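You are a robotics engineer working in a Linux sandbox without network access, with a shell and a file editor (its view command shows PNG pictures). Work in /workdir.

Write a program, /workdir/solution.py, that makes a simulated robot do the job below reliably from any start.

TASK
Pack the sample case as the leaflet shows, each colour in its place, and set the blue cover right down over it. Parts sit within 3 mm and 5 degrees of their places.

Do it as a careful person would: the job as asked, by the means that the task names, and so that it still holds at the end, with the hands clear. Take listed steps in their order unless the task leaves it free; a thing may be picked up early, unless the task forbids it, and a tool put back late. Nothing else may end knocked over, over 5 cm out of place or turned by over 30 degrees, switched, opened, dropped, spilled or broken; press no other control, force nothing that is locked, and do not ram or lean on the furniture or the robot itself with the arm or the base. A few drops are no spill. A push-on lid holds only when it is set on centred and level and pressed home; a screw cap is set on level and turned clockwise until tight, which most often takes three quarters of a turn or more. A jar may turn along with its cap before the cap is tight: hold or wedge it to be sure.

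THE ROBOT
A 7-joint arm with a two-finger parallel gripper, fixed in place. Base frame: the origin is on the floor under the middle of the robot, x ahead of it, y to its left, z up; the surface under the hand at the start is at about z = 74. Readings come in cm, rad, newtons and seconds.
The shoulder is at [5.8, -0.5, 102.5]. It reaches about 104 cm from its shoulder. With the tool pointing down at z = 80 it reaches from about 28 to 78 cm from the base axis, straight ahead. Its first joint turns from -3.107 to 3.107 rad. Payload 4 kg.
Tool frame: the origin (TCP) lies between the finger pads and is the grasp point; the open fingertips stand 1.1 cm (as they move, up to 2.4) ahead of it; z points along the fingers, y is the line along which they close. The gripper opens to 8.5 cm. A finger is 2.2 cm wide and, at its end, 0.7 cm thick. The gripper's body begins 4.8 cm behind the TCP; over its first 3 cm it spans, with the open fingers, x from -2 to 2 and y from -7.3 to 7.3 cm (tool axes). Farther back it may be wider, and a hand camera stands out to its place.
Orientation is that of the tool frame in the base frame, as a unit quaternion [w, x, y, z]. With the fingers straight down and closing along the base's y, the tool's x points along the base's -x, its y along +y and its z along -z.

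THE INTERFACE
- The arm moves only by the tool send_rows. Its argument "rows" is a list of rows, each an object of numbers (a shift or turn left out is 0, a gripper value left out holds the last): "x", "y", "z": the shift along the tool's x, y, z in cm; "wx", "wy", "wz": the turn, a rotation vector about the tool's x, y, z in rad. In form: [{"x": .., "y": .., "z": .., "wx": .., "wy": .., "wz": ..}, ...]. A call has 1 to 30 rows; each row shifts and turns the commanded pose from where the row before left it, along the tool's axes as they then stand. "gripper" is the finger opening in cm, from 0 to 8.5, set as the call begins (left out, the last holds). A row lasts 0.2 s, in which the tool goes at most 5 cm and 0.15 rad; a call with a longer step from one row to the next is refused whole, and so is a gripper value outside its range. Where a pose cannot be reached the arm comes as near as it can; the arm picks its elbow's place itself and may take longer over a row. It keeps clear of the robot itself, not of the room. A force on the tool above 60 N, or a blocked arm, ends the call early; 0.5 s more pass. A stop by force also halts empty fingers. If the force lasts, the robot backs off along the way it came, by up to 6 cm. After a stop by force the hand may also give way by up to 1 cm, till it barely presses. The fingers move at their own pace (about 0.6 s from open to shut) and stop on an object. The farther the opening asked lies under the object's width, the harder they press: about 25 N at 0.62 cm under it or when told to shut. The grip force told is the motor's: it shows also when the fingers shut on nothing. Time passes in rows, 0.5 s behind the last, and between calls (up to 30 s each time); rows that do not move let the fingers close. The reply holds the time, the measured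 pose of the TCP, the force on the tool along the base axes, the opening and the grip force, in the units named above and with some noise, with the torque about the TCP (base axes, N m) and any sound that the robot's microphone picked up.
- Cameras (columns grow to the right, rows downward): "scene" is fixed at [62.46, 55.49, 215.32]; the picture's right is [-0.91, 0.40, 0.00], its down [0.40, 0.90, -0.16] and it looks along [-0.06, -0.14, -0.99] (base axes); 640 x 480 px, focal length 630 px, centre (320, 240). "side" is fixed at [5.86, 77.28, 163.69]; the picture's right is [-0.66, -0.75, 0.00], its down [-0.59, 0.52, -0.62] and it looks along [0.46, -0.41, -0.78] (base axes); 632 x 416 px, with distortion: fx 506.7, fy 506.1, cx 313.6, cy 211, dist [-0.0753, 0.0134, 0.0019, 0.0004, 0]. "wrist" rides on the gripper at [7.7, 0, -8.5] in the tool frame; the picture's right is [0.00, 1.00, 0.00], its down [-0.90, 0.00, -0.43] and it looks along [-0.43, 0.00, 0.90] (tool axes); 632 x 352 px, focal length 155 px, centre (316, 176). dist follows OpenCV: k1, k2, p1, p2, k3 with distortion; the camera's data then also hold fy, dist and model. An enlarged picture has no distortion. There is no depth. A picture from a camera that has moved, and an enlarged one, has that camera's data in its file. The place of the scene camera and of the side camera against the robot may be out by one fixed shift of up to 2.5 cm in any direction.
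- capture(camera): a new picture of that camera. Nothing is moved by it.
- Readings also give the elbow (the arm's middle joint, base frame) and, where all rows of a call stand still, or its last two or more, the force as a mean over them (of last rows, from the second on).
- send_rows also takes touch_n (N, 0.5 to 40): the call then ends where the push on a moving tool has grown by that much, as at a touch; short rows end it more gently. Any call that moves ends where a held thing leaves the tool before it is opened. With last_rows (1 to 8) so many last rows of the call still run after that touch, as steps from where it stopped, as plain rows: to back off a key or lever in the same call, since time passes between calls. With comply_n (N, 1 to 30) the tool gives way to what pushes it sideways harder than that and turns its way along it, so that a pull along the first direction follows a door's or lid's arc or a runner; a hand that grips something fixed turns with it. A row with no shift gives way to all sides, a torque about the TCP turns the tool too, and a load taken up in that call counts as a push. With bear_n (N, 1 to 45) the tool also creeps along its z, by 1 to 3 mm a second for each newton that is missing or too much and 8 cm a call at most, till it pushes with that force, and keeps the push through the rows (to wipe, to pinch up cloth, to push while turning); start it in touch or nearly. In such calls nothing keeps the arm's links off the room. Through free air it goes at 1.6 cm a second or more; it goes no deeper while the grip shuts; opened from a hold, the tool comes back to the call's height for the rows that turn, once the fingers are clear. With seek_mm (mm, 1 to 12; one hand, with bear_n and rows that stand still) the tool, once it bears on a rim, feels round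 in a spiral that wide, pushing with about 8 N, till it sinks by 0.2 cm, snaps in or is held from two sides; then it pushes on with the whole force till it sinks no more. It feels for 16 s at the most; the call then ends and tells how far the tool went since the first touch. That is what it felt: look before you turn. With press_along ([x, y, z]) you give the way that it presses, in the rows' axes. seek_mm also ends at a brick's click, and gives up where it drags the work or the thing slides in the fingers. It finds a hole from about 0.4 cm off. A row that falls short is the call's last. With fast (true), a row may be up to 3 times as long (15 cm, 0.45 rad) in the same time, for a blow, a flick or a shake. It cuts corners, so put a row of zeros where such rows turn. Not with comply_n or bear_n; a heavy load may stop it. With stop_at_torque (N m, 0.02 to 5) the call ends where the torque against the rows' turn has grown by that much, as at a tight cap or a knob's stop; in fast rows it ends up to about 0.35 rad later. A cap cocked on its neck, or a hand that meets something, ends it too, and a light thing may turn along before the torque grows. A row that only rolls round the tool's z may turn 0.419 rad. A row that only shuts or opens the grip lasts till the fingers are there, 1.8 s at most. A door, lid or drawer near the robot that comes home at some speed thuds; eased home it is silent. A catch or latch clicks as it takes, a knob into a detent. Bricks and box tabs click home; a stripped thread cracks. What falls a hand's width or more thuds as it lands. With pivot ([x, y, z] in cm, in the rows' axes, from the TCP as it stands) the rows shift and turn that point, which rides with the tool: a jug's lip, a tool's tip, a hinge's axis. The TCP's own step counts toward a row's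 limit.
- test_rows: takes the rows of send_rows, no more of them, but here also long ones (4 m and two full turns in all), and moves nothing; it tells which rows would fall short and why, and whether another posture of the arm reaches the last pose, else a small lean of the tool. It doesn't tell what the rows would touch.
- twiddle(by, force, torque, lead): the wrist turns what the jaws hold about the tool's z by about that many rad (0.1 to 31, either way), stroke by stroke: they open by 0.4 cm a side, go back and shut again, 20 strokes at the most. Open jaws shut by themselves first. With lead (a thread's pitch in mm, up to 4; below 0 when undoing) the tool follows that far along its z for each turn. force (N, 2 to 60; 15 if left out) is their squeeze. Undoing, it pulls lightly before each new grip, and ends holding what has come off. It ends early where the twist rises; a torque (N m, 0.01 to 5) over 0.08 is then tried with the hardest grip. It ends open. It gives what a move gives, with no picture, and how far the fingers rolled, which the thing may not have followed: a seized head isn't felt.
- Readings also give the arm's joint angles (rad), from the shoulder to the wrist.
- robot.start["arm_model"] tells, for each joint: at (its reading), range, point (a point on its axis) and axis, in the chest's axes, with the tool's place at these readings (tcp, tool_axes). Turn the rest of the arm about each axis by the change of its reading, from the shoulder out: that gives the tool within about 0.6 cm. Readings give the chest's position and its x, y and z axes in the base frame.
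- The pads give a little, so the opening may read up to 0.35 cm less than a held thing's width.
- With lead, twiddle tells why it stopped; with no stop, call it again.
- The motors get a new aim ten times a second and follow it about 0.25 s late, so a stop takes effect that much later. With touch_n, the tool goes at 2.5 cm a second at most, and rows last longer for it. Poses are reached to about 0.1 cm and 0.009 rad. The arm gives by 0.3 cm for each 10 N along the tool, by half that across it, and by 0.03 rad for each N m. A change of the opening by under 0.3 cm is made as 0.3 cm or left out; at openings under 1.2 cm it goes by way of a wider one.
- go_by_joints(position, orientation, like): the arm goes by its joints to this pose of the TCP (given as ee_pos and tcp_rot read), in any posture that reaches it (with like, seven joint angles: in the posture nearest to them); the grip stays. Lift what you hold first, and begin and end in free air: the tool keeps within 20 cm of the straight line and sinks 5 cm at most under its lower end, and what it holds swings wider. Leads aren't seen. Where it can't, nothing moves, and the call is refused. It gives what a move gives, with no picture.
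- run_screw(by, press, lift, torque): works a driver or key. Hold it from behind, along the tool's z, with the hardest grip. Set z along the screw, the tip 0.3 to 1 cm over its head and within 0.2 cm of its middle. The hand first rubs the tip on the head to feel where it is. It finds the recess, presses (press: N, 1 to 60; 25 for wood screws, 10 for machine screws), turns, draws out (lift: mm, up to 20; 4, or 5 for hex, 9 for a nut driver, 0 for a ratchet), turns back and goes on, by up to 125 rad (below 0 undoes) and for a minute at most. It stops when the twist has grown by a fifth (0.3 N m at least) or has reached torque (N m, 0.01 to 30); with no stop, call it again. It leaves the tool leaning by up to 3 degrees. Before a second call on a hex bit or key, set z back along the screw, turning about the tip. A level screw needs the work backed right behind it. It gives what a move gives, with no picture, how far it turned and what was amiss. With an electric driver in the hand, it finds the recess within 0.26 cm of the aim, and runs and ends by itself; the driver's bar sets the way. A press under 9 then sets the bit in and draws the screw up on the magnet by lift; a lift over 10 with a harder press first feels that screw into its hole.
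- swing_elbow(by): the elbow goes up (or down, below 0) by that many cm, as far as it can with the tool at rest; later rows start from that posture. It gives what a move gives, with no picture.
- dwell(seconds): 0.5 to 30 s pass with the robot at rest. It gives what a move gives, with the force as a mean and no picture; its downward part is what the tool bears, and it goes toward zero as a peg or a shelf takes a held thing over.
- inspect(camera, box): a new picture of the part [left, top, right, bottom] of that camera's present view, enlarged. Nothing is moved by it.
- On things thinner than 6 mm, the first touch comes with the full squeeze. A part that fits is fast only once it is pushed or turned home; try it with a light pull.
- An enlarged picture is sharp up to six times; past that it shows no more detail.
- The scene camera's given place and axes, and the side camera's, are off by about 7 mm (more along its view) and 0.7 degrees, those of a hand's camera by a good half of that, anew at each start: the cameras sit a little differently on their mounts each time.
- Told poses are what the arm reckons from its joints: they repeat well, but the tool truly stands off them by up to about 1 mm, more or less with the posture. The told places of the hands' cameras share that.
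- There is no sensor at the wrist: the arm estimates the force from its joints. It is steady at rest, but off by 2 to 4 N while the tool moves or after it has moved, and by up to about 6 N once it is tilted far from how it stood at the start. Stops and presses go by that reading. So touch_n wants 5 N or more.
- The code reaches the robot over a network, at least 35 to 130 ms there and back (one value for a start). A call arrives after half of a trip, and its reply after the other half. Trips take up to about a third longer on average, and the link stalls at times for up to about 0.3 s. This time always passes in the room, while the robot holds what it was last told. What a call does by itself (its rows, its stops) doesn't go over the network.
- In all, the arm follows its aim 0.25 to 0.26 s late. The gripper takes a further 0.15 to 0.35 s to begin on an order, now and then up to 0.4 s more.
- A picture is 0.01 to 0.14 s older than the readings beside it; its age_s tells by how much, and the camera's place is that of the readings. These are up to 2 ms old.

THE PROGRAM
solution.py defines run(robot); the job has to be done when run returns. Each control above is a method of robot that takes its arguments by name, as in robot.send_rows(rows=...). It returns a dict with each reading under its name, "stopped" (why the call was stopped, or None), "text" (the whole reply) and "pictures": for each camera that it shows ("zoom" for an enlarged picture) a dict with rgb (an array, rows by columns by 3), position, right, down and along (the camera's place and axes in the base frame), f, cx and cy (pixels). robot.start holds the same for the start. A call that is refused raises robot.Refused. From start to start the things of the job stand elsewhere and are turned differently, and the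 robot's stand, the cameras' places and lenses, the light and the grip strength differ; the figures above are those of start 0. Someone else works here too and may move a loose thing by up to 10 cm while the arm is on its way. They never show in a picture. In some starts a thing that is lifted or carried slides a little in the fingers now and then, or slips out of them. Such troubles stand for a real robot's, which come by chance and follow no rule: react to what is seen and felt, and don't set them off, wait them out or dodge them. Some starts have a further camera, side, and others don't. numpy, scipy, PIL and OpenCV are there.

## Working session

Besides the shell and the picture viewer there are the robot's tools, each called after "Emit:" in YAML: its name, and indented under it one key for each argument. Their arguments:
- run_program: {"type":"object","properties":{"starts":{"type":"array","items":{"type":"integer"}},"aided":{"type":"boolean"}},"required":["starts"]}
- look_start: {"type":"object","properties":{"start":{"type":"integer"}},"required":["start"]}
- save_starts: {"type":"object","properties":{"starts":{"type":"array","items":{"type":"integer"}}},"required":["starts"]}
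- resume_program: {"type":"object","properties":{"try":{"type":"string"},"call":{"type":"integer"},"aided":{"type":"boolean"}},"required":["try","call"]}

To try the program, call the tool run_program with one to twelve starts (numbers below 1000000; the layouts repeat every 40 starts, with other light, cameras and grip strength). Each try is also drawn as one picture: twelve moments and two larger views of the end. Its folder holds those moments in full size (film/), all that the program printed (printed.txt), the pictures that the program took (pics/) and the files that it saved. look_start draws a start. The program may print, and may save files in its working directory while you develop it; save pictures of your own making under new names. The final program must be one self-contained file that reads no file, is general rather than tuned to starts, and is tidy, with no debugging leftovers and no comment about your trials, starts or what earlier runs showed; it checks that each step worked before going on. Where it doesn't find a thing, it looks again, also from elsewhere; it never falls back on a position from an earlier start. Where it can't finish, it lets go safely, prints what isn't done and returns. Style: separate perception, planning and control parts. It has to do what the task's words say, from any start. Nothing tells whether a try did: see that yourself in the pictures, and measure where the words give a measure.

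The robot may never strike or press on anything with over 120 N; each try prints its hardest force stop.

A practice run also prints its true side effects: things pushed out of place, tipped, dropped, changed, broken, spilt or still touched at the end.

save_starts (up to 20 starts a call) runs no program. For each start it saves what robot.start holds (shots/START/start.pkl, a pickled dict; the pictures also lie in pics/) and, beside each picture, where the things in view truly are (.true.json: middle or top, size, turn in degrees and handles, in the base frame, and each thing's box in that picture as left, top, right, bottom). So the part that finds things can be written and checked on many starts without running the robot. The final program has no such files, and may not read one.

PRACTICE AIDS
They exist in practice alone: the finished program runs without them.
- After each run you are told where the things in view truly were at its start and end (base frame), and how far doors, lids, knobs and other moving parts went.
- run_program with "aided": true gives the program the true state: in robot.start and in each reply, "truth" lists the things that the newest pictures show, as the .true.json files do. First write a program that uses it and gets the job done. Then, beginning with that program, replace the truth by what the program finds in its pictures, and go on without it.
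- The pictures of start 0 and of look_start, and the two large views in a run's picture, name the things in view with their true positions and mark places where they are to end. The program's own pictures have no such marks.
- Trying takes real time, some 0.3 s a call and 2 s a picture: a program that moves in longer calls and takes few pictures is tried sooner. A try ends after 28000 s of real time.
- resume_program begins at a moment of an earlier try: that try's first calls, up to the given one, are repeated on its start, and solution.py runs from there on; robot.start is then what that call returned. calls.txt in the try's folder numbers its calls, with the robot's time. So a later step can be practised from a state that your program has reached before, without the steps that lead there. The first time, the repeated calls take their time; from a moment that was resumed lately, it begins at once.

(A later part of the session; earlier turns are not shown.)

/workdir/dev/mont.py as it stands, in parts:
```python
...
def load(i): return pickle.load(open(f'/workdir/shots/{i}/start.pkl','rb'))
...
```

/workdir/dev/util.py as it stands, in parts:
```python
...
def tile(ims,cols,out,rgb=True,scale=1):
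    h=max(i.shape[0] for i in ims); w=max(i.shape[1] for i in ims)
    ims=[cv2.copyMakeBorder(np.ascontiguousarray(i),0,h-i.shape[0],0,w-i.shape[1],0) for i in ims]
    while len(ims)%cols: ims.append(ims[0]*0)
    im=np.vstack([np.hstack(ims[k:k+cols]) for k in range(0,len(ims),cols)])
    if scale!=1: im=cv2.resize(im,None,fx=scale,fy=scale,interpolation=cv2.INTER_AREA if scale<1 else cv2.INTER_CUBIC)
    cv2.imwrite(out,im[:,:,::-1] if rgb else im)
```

```bash
cd /workdir && ls -la . src dev runs && cat src/a_base.py src/b_view.py
```

```text
.:
total 60
drwxr-xr-x  8 agent agent  4096 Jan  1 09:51 .
drwxr-xr-x 22 root  root   4096 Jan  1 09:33 ..
drwxr-xr-x  3 agent agent  4096 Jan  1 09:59 dev
drwxr-xr-x  2 agent agent  4096 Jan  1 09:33 pics
drwxr-xr-x 11 agent agent  4096 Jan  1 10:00 runs
drwxr-xr-x 42 agent agent  4096 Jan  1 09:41 shots
-rw-r--r--  1 agent agent 26247 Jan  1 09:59 solution.py
drwxr-xr-x  2 agent agent  4096 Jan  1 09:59 src
drwxr-xr-x  3 agent agent  4096 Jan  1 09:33 start0

dev:
total 72
drwxr-xr-x 3 agent agent 4096 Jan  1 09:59 .
drwxr-xr-x 8 agent agent 4096 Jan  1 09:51 ..
-rwxr-xr-x 1 agent agent  185 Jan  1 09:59 build.sh
-rw-r--r-- 1 agent agent 2627 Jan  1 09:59 collect1.py
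-rw-r--r-- 1 agent agent 3319 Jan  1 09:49 core0.py
-rw-r--r-- 1 agent agent 3984 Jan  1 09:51 exp1.py
-rw-r--r-- 1 agent agent 1160 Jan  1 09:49 geo0.py
-rw-r--r-- 1 agent agent 1185 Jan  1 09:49 geo1.py
-rw-r--r-- 1 agent agent 1307 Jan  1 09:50 geo2.py
-rw-r--r-- 1 agent agent  883 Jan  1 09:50 geo3.py
-rw-r--r-- 1 agent agent 1643 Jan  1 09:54 geo4.py
-rw-r--r-- 1 agent agent  787 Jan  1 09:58 kin_test.py
-rw-r--r-- 1 agent agent  624 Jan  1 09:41 mont.py
drwxr-xr-x 2 agent agent 4096 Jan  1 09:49 out
-rw-r--r-- 1 agent agent  804 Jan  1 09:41 stat.py
-rw-r--r-- 1 agent agent  817 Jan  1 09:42 stat2.py
-rw-r--r-- 1 agent agent  477 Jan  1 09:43 tile.py
-rw-r--r-- 1 agent agent  521 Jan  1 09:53 util.py

runs:
total 44
drwxr-xr-x 11 agent agent 4096 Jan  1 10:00 .
drwxr-xr-x  8 agent agent 4096 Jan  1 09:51 ..
drwxr-xr-x  3 agent agent 4096 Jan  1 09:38 002_start1
drwxr-xr-x  4 agent agent 4096 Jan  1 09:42 004_start2
drwxr-xr-x  4 agent agent 4096 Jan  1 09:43 005_start2
drwxr-xr-x  4 agent agent 4096 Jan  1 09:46 006_start2
drwxr-xr-x  4 agent agent 4096 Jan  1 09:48 007_start2
drwxr-xr-x  4 agent agent 4096 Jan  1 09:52 008_start2
drwxr-xr-x  4 agent agent 4096 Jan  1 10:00 009_start1
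drwxr-xr-x  4 agent agent 4096 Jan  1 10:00 009_start28
drwxr-xr-x  4 agent agent 4096 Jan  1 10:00 009_start31

src:
total 40
drwxr-xr-x 2 agent agent 4096 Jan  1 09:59 .
drwxr-xr-x 8 agent agent 4096 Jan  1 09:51 ..
-rw-r--r-- 1 agent agent 8616 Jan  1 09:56 a_base.py
-rw-r--r-- 1 agent agent 2435 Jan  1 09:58 b_view.py
-rw-r--r-- 1 agent agent 7476 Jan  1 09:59 d_plan.py
-rw-r--r-- 1 agent agent 5093 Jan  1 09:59 e_control.py
"""Pack the sample case as its leaflet shows and set the cover down over it.

Lengths are in cm, angles in rad, poses are 4x4 matrices in the robot's base frame.
The frame of every thing lies in the middle of its underside, with z up.
"""
from dataclasses import dataclass, field
from itertools import permutations, product

import cv2
import numpy as np
from scipy.ndimage import maximum_filter
from scipy.spatial import ConvexHull
from scipy.spatial.transform import Rotation

# =============================================================================
# The things of the job
# =============================================================================

NOMINAL_TABLE = 74.0

PLINTH = (25.3, 16.1, 1.2)
BLOCK = (24.4, 15.2, 1.4)
DECK = PLINTH[2] + BLOCK[2]                     # height of the case's upper face
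HOLES = [(3.8 * i - 9.5, 4.7) for i in range(6)]
HOLE_RADIUS = 1.34
SLOTS = [(-8.0, 1.2 - 2.4 * i) for i in range(4)]
SLOT = (5.1, 0.69)
PEGS = [(0.2, -2.8), (7.8, -2.8)]
PEG = (0.8, 0.8, 2.4)

SIZES = {"bobbin": (2.6, 2.6, 5.2), "reel": (5.4, 5.4, 2.0), "card": (5.0, 0.7, 5.6),
         "cover": (25.1, 15.9, 6.95)}
LABELS = {"bobbin": (0.29, 0.37, 1.08), "reel": (0.44, 1.12, 2.29)}   # radii: bore, ring, label
FLANGE = 0.5                                    # height of a bobbin's wooden ends
CARD_FOOT = (4.9, 0.5, 1.8)
HANDLE = (7.0, 1.8, 2.2)

SHEET = (42.0, 29.7)
SHEET_SLOPE = np.radians(63.0)

COLOURS = {
    "bobbin": {"red": (190, 45, 42), "orange": (235, 115, 40), "yellow": (230, 190, 50),
               "green": (70, 140, 65), "blue": (50, 75, 160), "purple": (125, 65, 150)},
    "card": {"teal": (25, 125, 130), "brown": (80, 52, 42), "pink": (205, 105, 145),
             "cream": (205, 195, 170)},
    "reel": {"red": (190, 45, 42), "green": (50, 125, 65)},
    "cover": {"blue": (50, 62, 110)},
}


class Trouble(Exception):
    """A step could not be done as planned."""


# =============================================================================
# Geometry
# =============================================================================

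UP = np.array([0.0, 0.0, 1.0])
FINGERS_DOWN = np.diag([-1.0, 1.0, -1.0])


def unit(v):
    return v / np.maximum(np.linalg.norm(v, axis=-1, keepdims=True), 1e-9)


def wrap(angle, period=2 * np.pi):
    return (angle + period / 2) % period - period / 2


def pose(position=(0, 0, 0), axes=np.eye(3)):
    result = np.eye(4)
    result[:3, :3], result[:3, 3] = axes, position
    return result


def turn(rotation_vector):
    return cv2.Rodrigues(np.asarray(rotation_vector, float))[0]


def upright(position, yaw=0.0):
    return pose(position, turn(yaw * UP))


def inverse(frame):
    return pose(-frame[:3, 3] @ frame[:3, :3], frame[:3, :3].T)


def place(frame, points):
    return np.asarray(points, float) @ frame[:3, :3].T + frame[:3, 3]


def raised(frame, by):
    return pose(frame[:3, 3] + by * UP, frame[:3, :3])


def nudged(frame, step):
    """The frame shifted and turned along its own axes by (x, y, z, wx, wy, wz)."""
    return frame @ pose(step[:3], turn(step[3:]))


def step_between(start, end):
    change = inverse(start) @ end
    return np.r_[change[:3, 3], Rotation.from_matrix(change[:3, :3]).as_rotvec()]


def yaw_of(frame):
    return np.arctan2(frame[1, 0], frame[0, 0])


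def lean_of(frame):
    return np.arccos(np.clip(frame[2, 2], -1, 1))


def hand_axes(yaw, tilt, roll=0.0):
    """Tool axes with the fingers leaning by tilt toward the heading yaw.

    The camera sits on the side opposite to yaw, so a negative tilt puts it on top.
    """
    return turn(yaw * UP) @ turn((0, -tilt, 0)) @ turn((roll, 0, 0)) @ FINGERS_DOWN


def hand_angles(frame):
    yaw, pitch, roll = Rotation.from_matrix(frame[:3, :3] @ FINGERS_DOWN).as_euler("ZYX")
    return yaw, -pitch, roll


@dataclass
class Solid:
    """A box, or a cylinder along z, about the origin of its frame."""
    frame: np.ndarray
    half: np.ndarray
    round: bool = False

    @classmethod
    def standing(cls, frame, size, at=(0, 0, 0), round=False):
        half = np.array(size) / 2
        return cls(frame @ pose(np.add(at, half * UP)), half, round)

    @classmethod
    def spanning(cls, x, y, z):
        low, high = np.sort(np.array([x, y, z], float)).T
        return cls(pose((low + high) / 2), (high - low) / 2)

    def moved(self, frame):
        return Solid(frame @ self.frame, self.half, self.round)

    def distance(self, points):
        local = np.abs((points - self.frame[:3, 3]) @ self.frame[:3, :3])
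        if self.round:
            local = np.stack([np.hypot(local[..., 0], local[..., 1]), local[..., 2]], -1)
        over = local - (self.half[1:] if self.round else self.half)
        return np.linalg.norm(np.maximum(over, 0), axis=-1) + np.minimum(over.max(-1), 0)

    def hides(self, eye, points, margin=0.0):
        """Which of the points lie behind this solid, grown by margin, as seen from eye."""
        back = inverse(self.frame)
        start, half = place(back, eye), self.half + margin
        way = place(back, points) - start
        way = np.where(np.abs(way) < 1e-9, 1e-9, way)
        ends = np.stack([(-half - start) / way, (half - start) / way])
        enter, leave = ends.min(0).max(-1), ends.max(0).min(-1)
        if self.round:
            a, b = (way[..., :2] ** 2).sum(-1), way[..., :2] @ start[:2]
            root = np.sqrt(np.maximum(b * b - a * (start[:2] @ start[:2] - half[0] ** 2), 0))
            enter, leave = np.maximum(enter, (-b - root) / a), np.minimum(leave, (root - b) / a)
        return (enter < leave) & (enter < 1) & (leave > 0)

    def skin(self, spacing):
        """Points spread over the surface."""
        ticks = [np.linspace(-h, h, int(np.ceil(2 * h / spacing)) + 1) for h in self.half]
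        grid = np.array(list(product(*ticks)))
        grid = grid[(np.abs(grid) > self.half - 1e-6).any(1)]
        if self.round:
            radius = np.maximum(np.hypot(grid[:, :1], grid[:, 1:2]), 1e-9)
            grid[:, :2] *= np.minimum(1, self.half[0] / radius)
        return place(self.frame, grid)


def solids_of(kind, frame):
    if kind == "case":
        return ([Solid.standing(frame, PLINTH), Solid.standing(frame, BLOCK, (0, 0, PLINTH[2]))]
                + [Solid.standing(frame, PEG, (x, y, DECK), True) for x, y in PEGS])
    if kind == "leaflet":
        return [Solid.standing(frame, (*SHEET, 3.0), (0, 0, -3.0))]
    body = [Solid.standing(frame, SIZES[kind], round=kind in LABELS)]
    if kind == "cover":
        body.append(Solid.standing(frame, HANDLE, (0, 0, SIZES[kind][2])))
    return body


def fingertip(opening):
    """How far the fingertips stand ahead of the TCP; they swing forward as they close."""
    return 1.1 + 0.93 * (np.sqrt(5.715 ** 2 - (opening / 2 - 0.49) ** 2) - 4.305)


def finger_solids(opening):
    tip, gap = fingertip(opening), opening / 2
    shapes = [((-1.1, 1.1), (0, 0.7), (tip - 3.75, tip)),
              ((-0.75, 0.75), (0.7, 1.3), (tip - 3.75, tip - 0.25))]
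    return [Solid.spanning(x, side * (gap + np.array(y)), z)
            for x, y, z in shapes for side in (-1, 1)]


def body_solids(opening):
    knuckle, gap = fingertip(opening) - 3.75, opening / 2
    links = [((-1.4, 1.4), (gap + 0.1, gap + 1.6), (knuckle - 1.2, knuckle)),
             ((-1.5, 1.5), (gap + 1.0, gap + 3.1), (knuckle - 2.5, knuckle - 0.5)),
             ((-2.0, 2.0), (0.4 * gap + 0.3, 5.0 + 0.55 * gap), (-10.0, knuckle - 1.7))]
    return ([Solid.spanning(x, side * np.array(y), z) for x, y, z in links for side in (-1, 1)]
            + [Solid.spanning((-2.0, 2.0), (-3.8, 3.8), (-9.0, -5.5)),
               Solid(pose((0, 0, -20.0)), np.array([4.0, 4.0, 11.5]), True),
               Solid.spanning((-5.4, -3.0), (-1.7, 1.7), (-13.0, -9.0))])


CAMERA_SOLIDS = [Solid.spanning((6.4, 10.0), (-1.6, 1.6), (-11.8, -8.2)),
                 Solid.spanning((3.5, 7.8), (-4.6, 4.6), (-18.5, -14.0))]


@dataclass(eq=False)
class Thing:
    kind: str
    colour: str = ""
    frame: np.ndarray = None            # None while nobody knows where it is
    seat: int = None                    # which place of its kind it has in the case
    packed: bool = False

    def __str__(self):
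        return f"{self.colour} {self.kind}".strip()

    def solids(self):
        return [] if self.frame is None else solids_of(self.kind, self.frame)

    def seat_in_case(self):
        if self.kind == "cover":
            return pose((0, 0, PLINTH[2]))
        spots = {"bobbin": HOLES, "card": SLOTS, "reel": PEGS}[self.kind]
        return pose((*spots[self.seat], DECK if self.kind == "reel" else PLINTH[2]))


# =============================================================================
# Perception: pictures and edge fitting
# =============================================================================

MOUNT = pose((7.686, 0.0, -8.5), np.array([[0, 1, 0], [-0.90259, 0, -0.43051],
                                           [-0.43051, 0, 0.90259]]).T)


class View:
    """A picture with the place of its camera and the solids that ride in front of it."""

    def __init__(self, picture, mount_error=np.zeros(6), opening=None):
        left, _, right = np.linalg.svd([picture["right"], picture["down"], picture["along"]])
        self.told = pose(picture["position"], (left @ right).T)
        self.focal = float(picture["f"])
        self.centre = np.array([picture["cx"], picture["cy"]], float)
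        self.image = cv2.GaussianBlur(np.asarray(picture["rgb"], np.float32), (0, 0), 0.7)
        self.size = np.array(self.image.shape[1::-1])
        self.hand = self.told @ inverse(MOUNT)
        shapes = [] if opening is None else finger_solids(opening) + body_solids(opening)
        self.screens = [shape.moved(self.hand) for shape in shapes]
        self.correct(mount_error)

    def correct(self, mount_error):
        self.frame = nudged(self.told, mount_error)
        self.eye = self.frame[:3, 3]

    def project(self, points):
        local = (points - self.eye) @ self.frame[:3, :3]
        return self.centre + self.focal * local[..., :2] / np.maximum(local[..., 2:], 1e-2)

    def pixels_per_cm(self, point):
        return self.focal / max((point - self.eye) @ self.frame[:3, 2], 1.0)

    def sample(self, pixels, image=None):
        """Colours at an array of pixel places that has two leading axes."""
        where = np.clip(pixels - 0.5, -1e4, 1e4).astype(np.float32)
        return cv2.remap(self.image if image is None else image, where, None, cv2.INTER_LINEAR,
                         borderMode=cv2.BORDER_REPLICATE)

    def colour_at(self, points):
        return np.median(self.sample(self.project(points)[None])[0], axis=0)

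    def frames(self, points, border=2):
        pixels = self.project(points)
        return ((pixels > border) & (pixels < self.size - border)).all(-1)

    def sees(self, points, others=(), margin=0.1):
        seen = self.frames(points)
        for solid in [*self.screens, *others]:
            seen[seen] = ~solid.hides(self.eye, points[seen], margin)
        return seen
```

```bash
cd /workdir && cat src/d_plan.py src/e_control.py dev/collect1.py dev/build.sh dev/util.py
```

```text
# =============================================================================
# Planning
# =============================================================================


class Arm:
    """Reach and joint angles of the arm, reckoned with its elbow up."""
    LOW = np.array([-2.9, -2.0, -1.0, 0.33, -2.0, 0.25, -2.85])
    HIGH = np.array([2.9, 2.0, 1.0, 2.42, 2.0, 1.95, 2.85])

    def __init__(self, start):
        model = start["arm_model"]
        joints = np.array(model["point"])
        self.shoulder = np.array([*joints[0, :2], joints[1, 2]]) + start["chest position"]
        self.upper = np.linalg.norm(joints[3] - joints[1])
        self.fore = np.linalg.norm(joints[5] - joints[3])
        self.hand = np.linalg.norm(joints[5] - model["tcp"])

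    def polar(self, point):
        x, y = point[:2] - self.shoulder[:2]
        return np.hypot(x, y), np.arctan2(y, x)

    def point(self, radius, azimuth, height):
        return np.array([self.shoulder[0] + radius * np.cos(azimuth),
                         self.shoulder[1] + radius * np.sin(azimuth), height])

    def joints(self, frames):
        frames = np.asarray(frames).reshape(-1, 4, 4)
        tool_y, tool_z = frames[:, :3, 1], frames[:, :3, 2]
        wrist = frames[:, :3, 3] - self.hand * tool_z - self.shoulder
        span = np.linalg.norm(wrist, axis=1)
        swing = np.arctan2(wrist[:, 1], wrist[:, 0])
        elbow = np.arccos(np.clip((span ** 2 - self.upper ** 2 - self.fore ** 2)
                                  / (2 * self.upper * self.fore), -1, 1))
        lift = np.arccos(wrist[:, 2] / span) - np.arctan2(self.fore * np.sin(elbow),
                                                          self.upper + self.fore * np.cos(elbow))
        slope = lift + elbow
        forearm = np.stack([np.sin(slope) * np.cos(swing), np.sin(slope) * np.sin(swing),
                            np.cos(slope)], 1)
        sideways = np.stack([-np.sin(swing), np.cos(swing), 0 * swing], 1)
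        bend = np.arccos(np.clip((forearm * tool_z).sum(1), -1, 1))
        hinge = unit(np.cross(forearm, tool_z))
        twist = np.arctan2((np.cross(hinge, sideways) * forearm).sum(1), (hinge * sideways).sum(1))
        roll = np.arctan2((np.cross(hinge, tool_y) * tool_z).sum(1), -(hinge * tool_y).sum(1))
        return np.stack([swing, lift, 0 * swing, elbow, twist, bend, roll], 1)

    def ease(self, frames):
        """The least room that any joint has left at any of the frames; below 0 is out of reach."""
        joints = self.joints(frames)
        return np.minimum(joints - self.LOW, self.HIGH - joints).min()

    def follows(self, frames, slack=0.12):
        jumps = np.abs(np.diff(self.joints(frames), axis=0))
        return self.ease(frames) > -slack and (jumps < 1.0).all()


def skin_of(solids, spacing):
    return np.vstack([solid.skin(spacing) for solid in solids])


def clearance(points, obstacles):
    """The least distance between the points and any of the solids."""
    points = points.reshape(-1, 3)
    least = 10.0
    for solid in obstacles:
        near = np.abs(points - solid.frame[:3, 3]).max(1) < np.linalg.norm(solid.half) + least
        if near.any():
            least = min(least, solid.distance(points[near]).min())
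    return least


def hand_skin(opening, spacing=2.0):
    return skin_of(finger_solids(opening) + body_solids(opening) + CAMERA_SOLIDS, spacing)


def line(start, end, stride, twist=0.12):
    """Frames along the straight way from start (left out) to end."""
    step = step_between(start, end)
    count = int(np.ceil(max(np.linalg.norm(step[:3]) / stride,
                            np.linalg.norm(step[3:]) / twist, 1)))
    return [nudged(start, step * i / count) for i in range(1, count + 1)]


def sweeps(arm, start, end):
    """The ways round the shoulder from start to end: one for each sense of the wrist's turn."""
    first, last = (np.array([*arm.polar(f[:3, 3]), f[2, 3], *hand_angles(f)]) for f in (start, end))
    change = last - first
    change[3] = wrap(change[3])
    for spin in (change[3], change[3] - np.copysign(2 * np.pi, change[3])):
        change[3] = spin
        length = np.linalg.norm([change[0], change[1] * max(first[0], last[0]), change[2]])
        count = int(np.ceil(max(length / 3.5, np.linalg.norm(change[3:]) / 0.12, 1)))
        states = [first + change * i / count for i in range(1, count + 1)]
        yield [pose(arm.point(*state[:3]), hand_axes(*state[3:])) for state in states]


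def route(arm, start, end, floor, skin, obstacles):
    """Legs that go up from start, across with all of skin above floor, and down to end."""
    def aloft(frame):
        return raised(frame, max(0.0, floor - place(frame, skin)[:, 2].min()))

    def drawn_in(frame, limit):
        radius, azimuth = arm.polar(frame[:3, 3])
        return pose(arm.point(min(radius, limit), azimuth, frame[2, 3]), frame[:3, :3])

    def across(stops):
        frames = [stops[0]]
        for stop in stops[1:]:
            ways = [way for way in sweeps(arm, frames[-1], stop) if arm.follows([frames[-1], *way])]
            if not ways:
                return None
            frames += ways[0]
        return frames[1:]

    top, over = aloft(start), aloft(end)
    for limit in (None, 68, 60, 52, 44):
        stops = [top, over] if limit is None else [top, drawn_in(top, limit),
                                                   drawn_in(over, limit), over]
        frames = across(stops)
        if frames is None:
            continue
        ends = min(clearance(place(frame, skin), obstacles) for frame in (top, over))
        room = clearance(np.array([place(frame, skin) for frame in frames]), obstacles)
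        if room > min(1.2, ends - 0.1):
            legs = [line(start, top, 2.0), frames, line(over, end, 2.0)]
            return [leg for leg, origin in zip(legs, (start, top, over))
                    if np.abs(leg[-1] - origin).max() > 1e-3]
    return None


def viewpoints(arm, points, distance, obstacles, table, facing=UP, spins=None, tilts=None):
    """Hand frames, best first, from which the hand camera has a clear view of the points.

    The camera stands about distance from them in the direction facing. A spin is the
    hand's yaw counted from the way out from the shoulder.
    """
    middle = points.mean(0)
    azimuth = arm.polar(middle)[1]
    inward = -np.array([np.cos(azimuth), np.sin(azimuth), 0])
    spins = np.radians(np.arange(30, 331, 30)) if spins is None else spins
    tilts = np.radians([0, -15, 15, -30, 30, -45]) if tilts is None else tilts
    skin = hand_skin(8.5, 3.0)
    options = []
    for lean, spin, tilt in product((0.0, 0.25, 0.55, 1.0), spins, tilts):
        axes = hand_axes(azimuth + spin, tilt)
        eye = middle + distance * unit(facing + lean * inward)
        frame = pose(eye - axes @ MOUNT[:3, 3], axes)
        if arm.ease(frame) < 0:
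            continue
        local = place(inverse(frame @ MOUNT), points)
        slopes = local[:, :2] / np.maximum(local[:, 2:], 1e-2)
        cut_off = (np.abs(slopes[:, 0]) > 1.5) | (slopes[:, 1] < -1.08) | (slopes[:, 1] > 0.14)
        options.append((4 * cut_off.mean() + lean + 0.3 * abs(tilt) + 0.05 * abs(spin - np.pi)
                        + 0.3 * abs(slopes[:, 0].mean()), frame))
    for _, frame in sorted(options, key=lambda option: option[0]):
        shell = place(frame, skin)
        if shell[:, 2].min() > table + 10.5 and clearance(shell, obstacles) > 2.5:
            yield frame


# =============================================================================
# Control
# =============================================================================


class Hand:
    """Moves the tool and takes pictures. Keeps track of the pose that was last commanded."""
    ROW_KEYS = ("x", "y", "z", "wx", "wy", "wz")

    def __init__(self, robot, arm):
        self.robot, self.arm = robot, arm
        self.reading = robot.start
        self.mount_error = np.zeros(6)
        # The camera's told pose is finer than the tool's; the tool's is kept in step with it.
        self.shift, self.skew = np.zeros(3), np.eye(3)
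        self.aim = self.frame

    @property
    def frame(self):
        w, x, y, z = self.reading["tcp_rot"]
        return pose(self.reading["ee_pos"] + self.shift,
                    self.skew @ Rotation.from_quat([x, y, z, w]).as_matrix())

    @property
    def opening(self):
        return float(np.clip(self.reading["width"], 0.0, 8.5))

    def _rows(self, frames):
        return [dict(zip(self.ROW_KEYS, map(float, step_between(a, b))))
                for a, b in zip([self.aim, *frames], frames)]

    def _send(self, frames, **options):
        self.reading = self.robot.send_rows(rows=self._rows(frames), **options)
        if self.reading["stopped"]:
            self.aim = self.frame
        else:
            self.aim = frames[-1]
        return self.reading["stopped"]

    def _settle_aim(self):
        error = step_between(self.aim, self.frame)
        astray = np.linalg.norm(error[:3]) > 0.4 or np.linalg.norm(error[3:]) > 0.03
        self.aim = nudged(self.aim, error * (1.0 if astray else 0.15))

    def can_follow(self, frames):
        frames = frames[::-1][::int(np.ceil(len(frames) / 30))][::-1]
        return "would fall short" not in self.robot.test_rows(rows=self._rows(frames))["text"]

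    def follow(self, frames, **options):
        """Go through frames in free air."""
        for first in range(0, len(frames), 30):
            stopped = self._send(frames[first:first + 30], **options)
            if stopped:
                raise Trouble(stopped)
        self._settle_aim()

    def go(self, target, stride=2.0, **options):
        self.follow(line(self.aim, target, stride), **options)

    def feel(self, target, force, stride):
        """Go straight to target and tell whether something was touched on the way."""
        start = self.aim
        frames = line(start, target, stride)
        for first in range(0, len(frames), 30):
            if self._send(frames[first:first + 30], touch_n=force):
                way = unit(target[:3, 3] - start[:3, 3])
                gone = (self.frame[:3, 3] - start[:3, 3]) @ way
                self.aim = pose(start[:3, 3] + gone * way, target[:3, :3])
                if np.linalg.norm(self.aim[:3, 3] - self.frame[:3, 3]) > 0.3:
                    self.aim = self.frame
                return True
        return False

    def grip(self, opening):
        self._send([self.aim] * 2, gripper=float(opening))

    def swing_to(self, target):
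        """Go to target by the joints, which also brings the elbow up."""
        x, y, z, w = Rotation.from_matrix(self.skew.T @ target[:3, :3]).as_quat()
        try:
            self.reading = self.robot.go_by_joints(
                position=(target[:3, 3] - self.shift).tolist(),
                orientation=[float(w), float(x), float(y), float(z)],
                like=self.arm.joints(target)[0].tolist())
        except self.robot.Refused as refusal:
            raise Trouble(str(refusal))
        self.aim = target
        self._settle_aim()
        if self.reading["stopped"]:
            raise Trouble(self.reading["stopped"])

    def picture(self, points=None, box=None):
        """A picture from the hand camera, enlarged to the points or the box if given."""
        if points is not None:
            box = self._box_round(points)
        if box is None:
            picture = self.robot.capture(camera="wrist")["pictures"]["wrist"]
        else:
            picture = self.robot.inspect(camera="wrist", box=box)["pictures"]["zoom"]
        view = View(picture, self.mount_error, self.opening)
        before = self.frame
        shift, skew = view.hand[:3, 3] - before[:3, 3], view.hand[:3, :3] @ before[:3, :3].T
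        self.shift, self.skew = self.shift + shift, skew @ self.skew
        self.aim = pose(self.aim[:3, 3] + shift, skew @ self.aim[:3, :3])
        return view

    def _box_round(self, points):
        lens = self.robot.start["pictures"]["wrist"]
        size = np.array(lens["rgb"].shape[1::-1])
        local = place(inverse(nudged(self.frame @ MOUNT, self.mount_error)), points)
        pixels = [lens["cx"], lens["cy"]] + lens["f"] * local[:, :2] / np.maximum(local[:, 2:], 0.1)
        low, high = np.clip(pixels.min(0) - 5, 0, size), np.clip(pixels.max(0) + 5, 0, size)
        extent = size * np.clip(((high - low) / size).max(), 1 / 6, 1)
        corner = np.clip((low + high - extent) / 2, 0, size - extent)
        return [int(round(v)) for v in (*corner, *(corner + extent))]


import pickle
LOG=[]
_View=View
class View(_View):
    def __init__(s,picture,*a,**k):
        _View.__init__(s,picture,*a,**k); LOG.append((TAG[0],picture))
TAG=['']
def run(robot):
    try: collect(robot)
    finally: pickle.dump((LOG,TRUTH),open('log.pkl','wb'))
TRUTH={}
def collect(robot):
    arm=Arm(robot.start); hand=Hand(robot,arm)
    ins=robot.inspect
    def inspect(**k):
        r=ins(**k); TRUTH.update({t['name']:t for t in r['truth']}); return r
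    robot.inspect=inspect
    TRUTH.update({t['name']:t for t in robot.start['truth']})
    skin=hand_skin(8.5)
    def travel(T,obs=()):
        legs=route(arm,hand.aim,T,85,skin,obs)
        if legs is None or not hand.can_follow(sum(legs,[])):
            print('swing',legs is None); hand.swing_to(T)
        else:
            for l in legs: hand.follow(l)
        print(hand.reading['time'],np.round(hand.reading['joint angles']-arm.joints(T)[0],2),np.round(step_between(T,hand.frame),3))
    TAG[0]='survey'
    first=True
    for r,az,tilt in ((38,55,-10),(38,0,-10),(64,5,-20),(64,30,-20),(64,55,-20)):
        T=pose(arm.point(r,np.radians(az),108),hand_axes(np.radians(az+180),np.radians(tilt)))
        if first: hand.swing_to(T); first=False
        else: travel(T)
        hand.picture(box=[158,20,474,196])
    def frame(n): t=TRUTH[n]; return upright([*t['centre'][:2],74],np.radians(t['yaw']))
    obs=[]
    if 'leaflet' in TRUTH:
        L=frame('leaflet')@pose((0,-3,13.3),turn((SHEET_SLOPE,0,0))); obs=solids_of('leaflet',L)
    C=frame('sample case'); pts=place(C,[(x,y,DECK) for x in (-12,0,12) for y in (-7.5,0,7.5)])
    TAG[0]='calib'
    for spins,tilts,dist,lean in (([290,270],[0,-15],24,0),([180],[-35],22,.8),([70,90],[0,-15],24,0),([180],[0,-15],30,0)):
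        az=arm.polar(C[:3,3])[1]; facing=unit(UP+lean*np.array([-np.sin(az),np.cos(az),0]))
        if lean: spins=[270,250]; tilts=[-55,-45]
        T=next(viewpoints(arm,pts,dist,obs,74,facing,np.radians(spins),np.radians(tilts)),None)
        if T is None: print('no view',spins); continue
        travel(T,obs); hand.picture(pts)
    if obs:
        TAG[0]='leaflet'
        pts=place(L,[(x,y,0) for x in (-21,0,21) for y in (-14.8,0,14.8)])
        T=next(viewpoints(arm,pts,36,obs,74,unit(L[:3,2]+.45*UP),tilts=np.radians([0,15,30,45,-15,-30,-45,-60])))
        print(np.degrees(hand_angles(T)),T[:3,3])
        travel(T,obs); hand.picture(pts)
        hand.picture(place(L,[(x,y,0) for x in (-11,11) for y in (-1,12)]))
        hand.picture(place(L,[(x,y,0) for x in (9,21) for y in (-1,12)]))
        hand.picture(place(L,[(x,y,0) for x in (-21,-9) for y in (-14,-1)]))
#!/bin/bash
# usage: build.sh [extra files...]
cd /workdir; cat src/*.py "$@" > solution.py; python3 -c "import ast;ast.parse(open('/workdir/solution.py').read())" && wc -l solution.py
import cv2,numpy as np
def tile(ims,cols,out,rgb=True,scale=1):
    h=max(i.shape[0] for i in ims); w=max(i.shape[1] for i in ims)
    ims=[cv2.copyMakeBorder(np.ascontiguousarray(i),0,h-i.shape[0],0,w-i.shape[1],0) for i in ims]
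    while len(ims)%cols: ims.append(ims[0]*0)
    im=np.vstack([np.hstack(ims[k:k+cols]) for k in range(0,len(ims),cols)])
    if scale!=1: im=cv2.resize(im,None,fx=scale,fy=scale,interpolation=cv2.INTER_AREA if scale<1 else cv2.INTER_CUBIC)
    cv2.imwrite(out,im[:,:,::-1] if rgb else im)
```

```bash
cd /workdir && cat dev/core0.py dev/geo1.py
```

```text
import pickle,cv2,numpy as np
from scipy.spatial.transform import Rotation as Rot
from scipy.optimize import least_squares
class View:
    def __init__(s,p):
        s.rgb=p['rgb']; s.o=np.array(p['position'],float)
        A=np.array([p['right'],p['down'],p['along']],float); u,_,v=np.linalg.svd(A); s.A=u@v
        s.f,s.c=p['f'],np.array([p['cx'],p['cy']])
        s.L=cv2.GaussianBlur(np.sqrt(s.rgb.astype('f4')/255),(0,0),0.8)
    def proj(s,X,he=np.zeros(6)):
        C=((X-s.o)@s.A.T-he[:3])@Rot.from_rotvec(he[3:]).as_matrix()
        return s.c+s.f*C[...,:2]/C[...,2:]
    def samp(s,uv):
        return cv2.remap(s.L,(uv[...,0]-.5).astype('f4'),(uv[...,1]-.5).astype('f4'),cv2.INTER_LINEAR,borderMode=cv2.BORDER_REPLICATE)
    def inside(s,uv,m=3):
        H,W=s.rgb.shape[:2]; return (uv[:,0]>m)&(uv[:,0]<W-m)&(uv[:,1]>m)&(uv[:,1]<H-m)
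def circle(c,r,n):
    a=np.arange(n)*2*np.pi/n; d=np.stack([np.cos(a),np.sin(a),0*a],1)
    return np.array(c)+r*d, np.stack([-d[:,1],d[:,0],0*a],1), d
def line(a,b,n,out,m=.08):
    a,b=np.array(a,float),np.array(b,float); t=np.linspace(m,1-m,n)[:,None]
    return a+t*(b-a), np.tile((b-a)/np.linalg.norm(b-a),(n,1)), np.tile(np.array(out,float),(n,1))
def rect(c,hx,hy,nx,ny,m=.08):
    x,y,z=c
    return cat([line([x-hx,y-hy,z],[x+hx,y-hy,z],nx,[0,-1,0],m),line([x-hx,y+hy,z],[x+hx,y+hy,z],nx,[0,1,0],m),line([x-hx,y-hy,z],[x-hx,y+hy,z],ny,[-1,0,0],m),line([x+hx,y-hy,z],[x+hx,y+hy,z],ny,[1,0,0],m)])
def cat(l): return tuple(np.concatenate([e[k] for e in l]) for k in range(len(l[0])))
def search(v,X,T,O,S,he,r):
    uv=v.proj(X,he); t=v.proj(X+.01*T,he)-uv; t/=np.linalg.norm(t,axis=1)[:,None]; n=np.stack([-t[:,1],t[:,0]],1)
    n*=np.sign(np.sum(n*(v.proj(X+.01*O,he)-uv),1))[:,None]
    s=np.arange(-r,r+.01,.5)
    P=sum(v.samp(uv[:,None]+s[None,:,None]*n[:,None]+k*t[:,None]) for k in (-1.5,0,1.5))/3
    G=P[:,2:]-P[:,:-2]
    g=np.where(S[:,None]==0,np.linalg.norm(G,axis=2),G.sum(2)*S[:,None]/1.73)
    k=np.clip(g.argmax(1),1,g.shape[1]-2); i=np.arange(len(k)); a,b,c=g[i,k-1],g[i,k],g[i,k+1]
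    off=s[k+1]+.25*(a-c)/np.minimum(a-2*b+c,-1e-6)
    ok=v.inside(uv,r)&(b>.015)&(b>=a)&(b>=c)
    return uv+off[:,None]*n,n,ok
def Rz(a): return Rot.from_euler('z',a).as_matrix()
def fit(views,model,x0,free,radii,draw=None):
    x=dict(x0)
    for r in radii:
        X,T,O,S=model(x); he=np.array([x[f'h{i}'] for i in range(6)])
        M=[search(v,X,T,O,S,he,r) for v in views]
        def res(z):
            y={**x,**dict(zip(free,z))}; X=model(y)[0]; he=np.array([y[f'h{i}'] for i in range(6)])
            return np.concatenate([np.sum((v.proj(X[ok],he)-q[ok])*n[ok],1) for v,(q,n,ok) in zip(views,M)])
        s=least_squares(res,[x[k] for k in free],loss='cauchy',f_scale=max(.4,r/6),x_scale='jac'); x.update(zip(free,s.x))
        print(r,len(s.fun),np.median(abs(s.fun)))
    if draw:
        ims=[]; X=model(x)[0]; he=np.array([x[f'h{i}'] for i in range(6)])
        for v in views:
            im=v.rgb[:,:,::-1].copy()
            for u in v.proj(X,he):
                if abs(u).max()<2000: cv2.circle(im,tuple(int(k) for k in (u-.5)*16),12,(0,255,0),-1,cv2.LINE_AA,4)
            ims.append(im)
        while len(ims)%3: ims.append(ims[0]*0)
        cv2.imwrite(draw,np.vstack([np.hstack(ims[k:k+3]) for k in range(0,len(ims),3)]))
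    return x
from core0 import *
L=pickle.load(open('/workdir/runs/007_start2/log.pkl','rb'))
V=[View(l[2]['pictures']['zoom']) for l in L]
def model(p):
    z=p['z']; E=[]
    def add(e,s): E.append(e+(np.full(len(e[0]),s),))
    for i in range(6): add(circle([p['hx']+(i-2.5)*p['hp'],p['hy'],z],p['hr'],24),1)
    for i in range(4): add(rect([p['sx'],p['sy']-i*p['sp'],z],p['sl']/2,p['sw']/2,8,2,.25),1)
    add(rect([0,0,z],p['bx']/2,p['by']/2,24,16),-1)
    for k in ('p1','p2'): add(circle([p[k],p['py'],p['pz']],p['pr'],8),-1)
    X,T,O,S=cat(E); R=Rz(p['a'])
    return X@R.T+[p['x'],p['y'],0],T@R.T,O@R.T,S
x=dict(x=53.4,y=32.5,a=np.radians(-87),z=76.6,hx=0,hp=3.9,hy=4.85,hr=1.37,sx=-8.1,sy=1.3,sp=2.45,sl=5.2,sw=.7,bx=24.5,by=15.4,p1=.5,p2=8,py=-2.6,pz=79,pr=.22,**{f'h{i}':0 for i in range(6)})
base=['x','y','a','z']+[f'h{i}' for i in range(6)]
x=fit(V[:7],model,x,['x','y','a','h0','h1','h2'],[20,14])
x=fit(V[:7],model,x,base,[10,8])
x=fit(V[:7],model,x,[k for k in x if k not in ('pz','pr','p1','p2','py')],[8,5,3])
x=fit(V[:10],model,x,list(x),[8,5,3,3],'/workdir/dev/out/a.png')
print({k:round(float(v),4) for k,v in x.items()}); pickle.dump(x,open('/workdir/dev/out/x.pkl','wb'))
```

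```bash
cd /workdir && cat > dev/show_log.py <<'E'
import sys,pickle; sys.path.insert(0,'/workdir/dev')
from util import *
LOG,TR=pickle.load(open(sys.argv[1]+'/log.pkl','rb'))[:2]
print([t for t,_ in LOG])
tile([p['rgb'] for _,p in LOG],3,'/workdir/dev/out/log.png')
E
python3 dev/show_log.py runs/009_start1; cp dev/out/log.png dev/out/log1.png; python3 dev/show_log.py runs/009_start28; cp dev/out/log.png dev/out/log28.png;python3 dev/show_log.py runs/009_start31; cp dev/out/log.png dev/out/log31.png
```

```text
['survey', 'survey', 'survey', 'survey', 'survey', 'calib', 'calib', 'calib', 'leaflet', 'leaflet', 'leaflet', 'leaflet']
['survey', 'survey', 'survey', 'survey', 'survey', 'calib', 'calib', 'calib', 'leaflet', 'leaflet', 'leaflet', 'leaflet']
['survey', 'survey', 'survey', 'survey', 'survey', 'calib', 'calib', 'calib', 'leaflet', 'leaflet', 'leaflet', 'leaflet']
```

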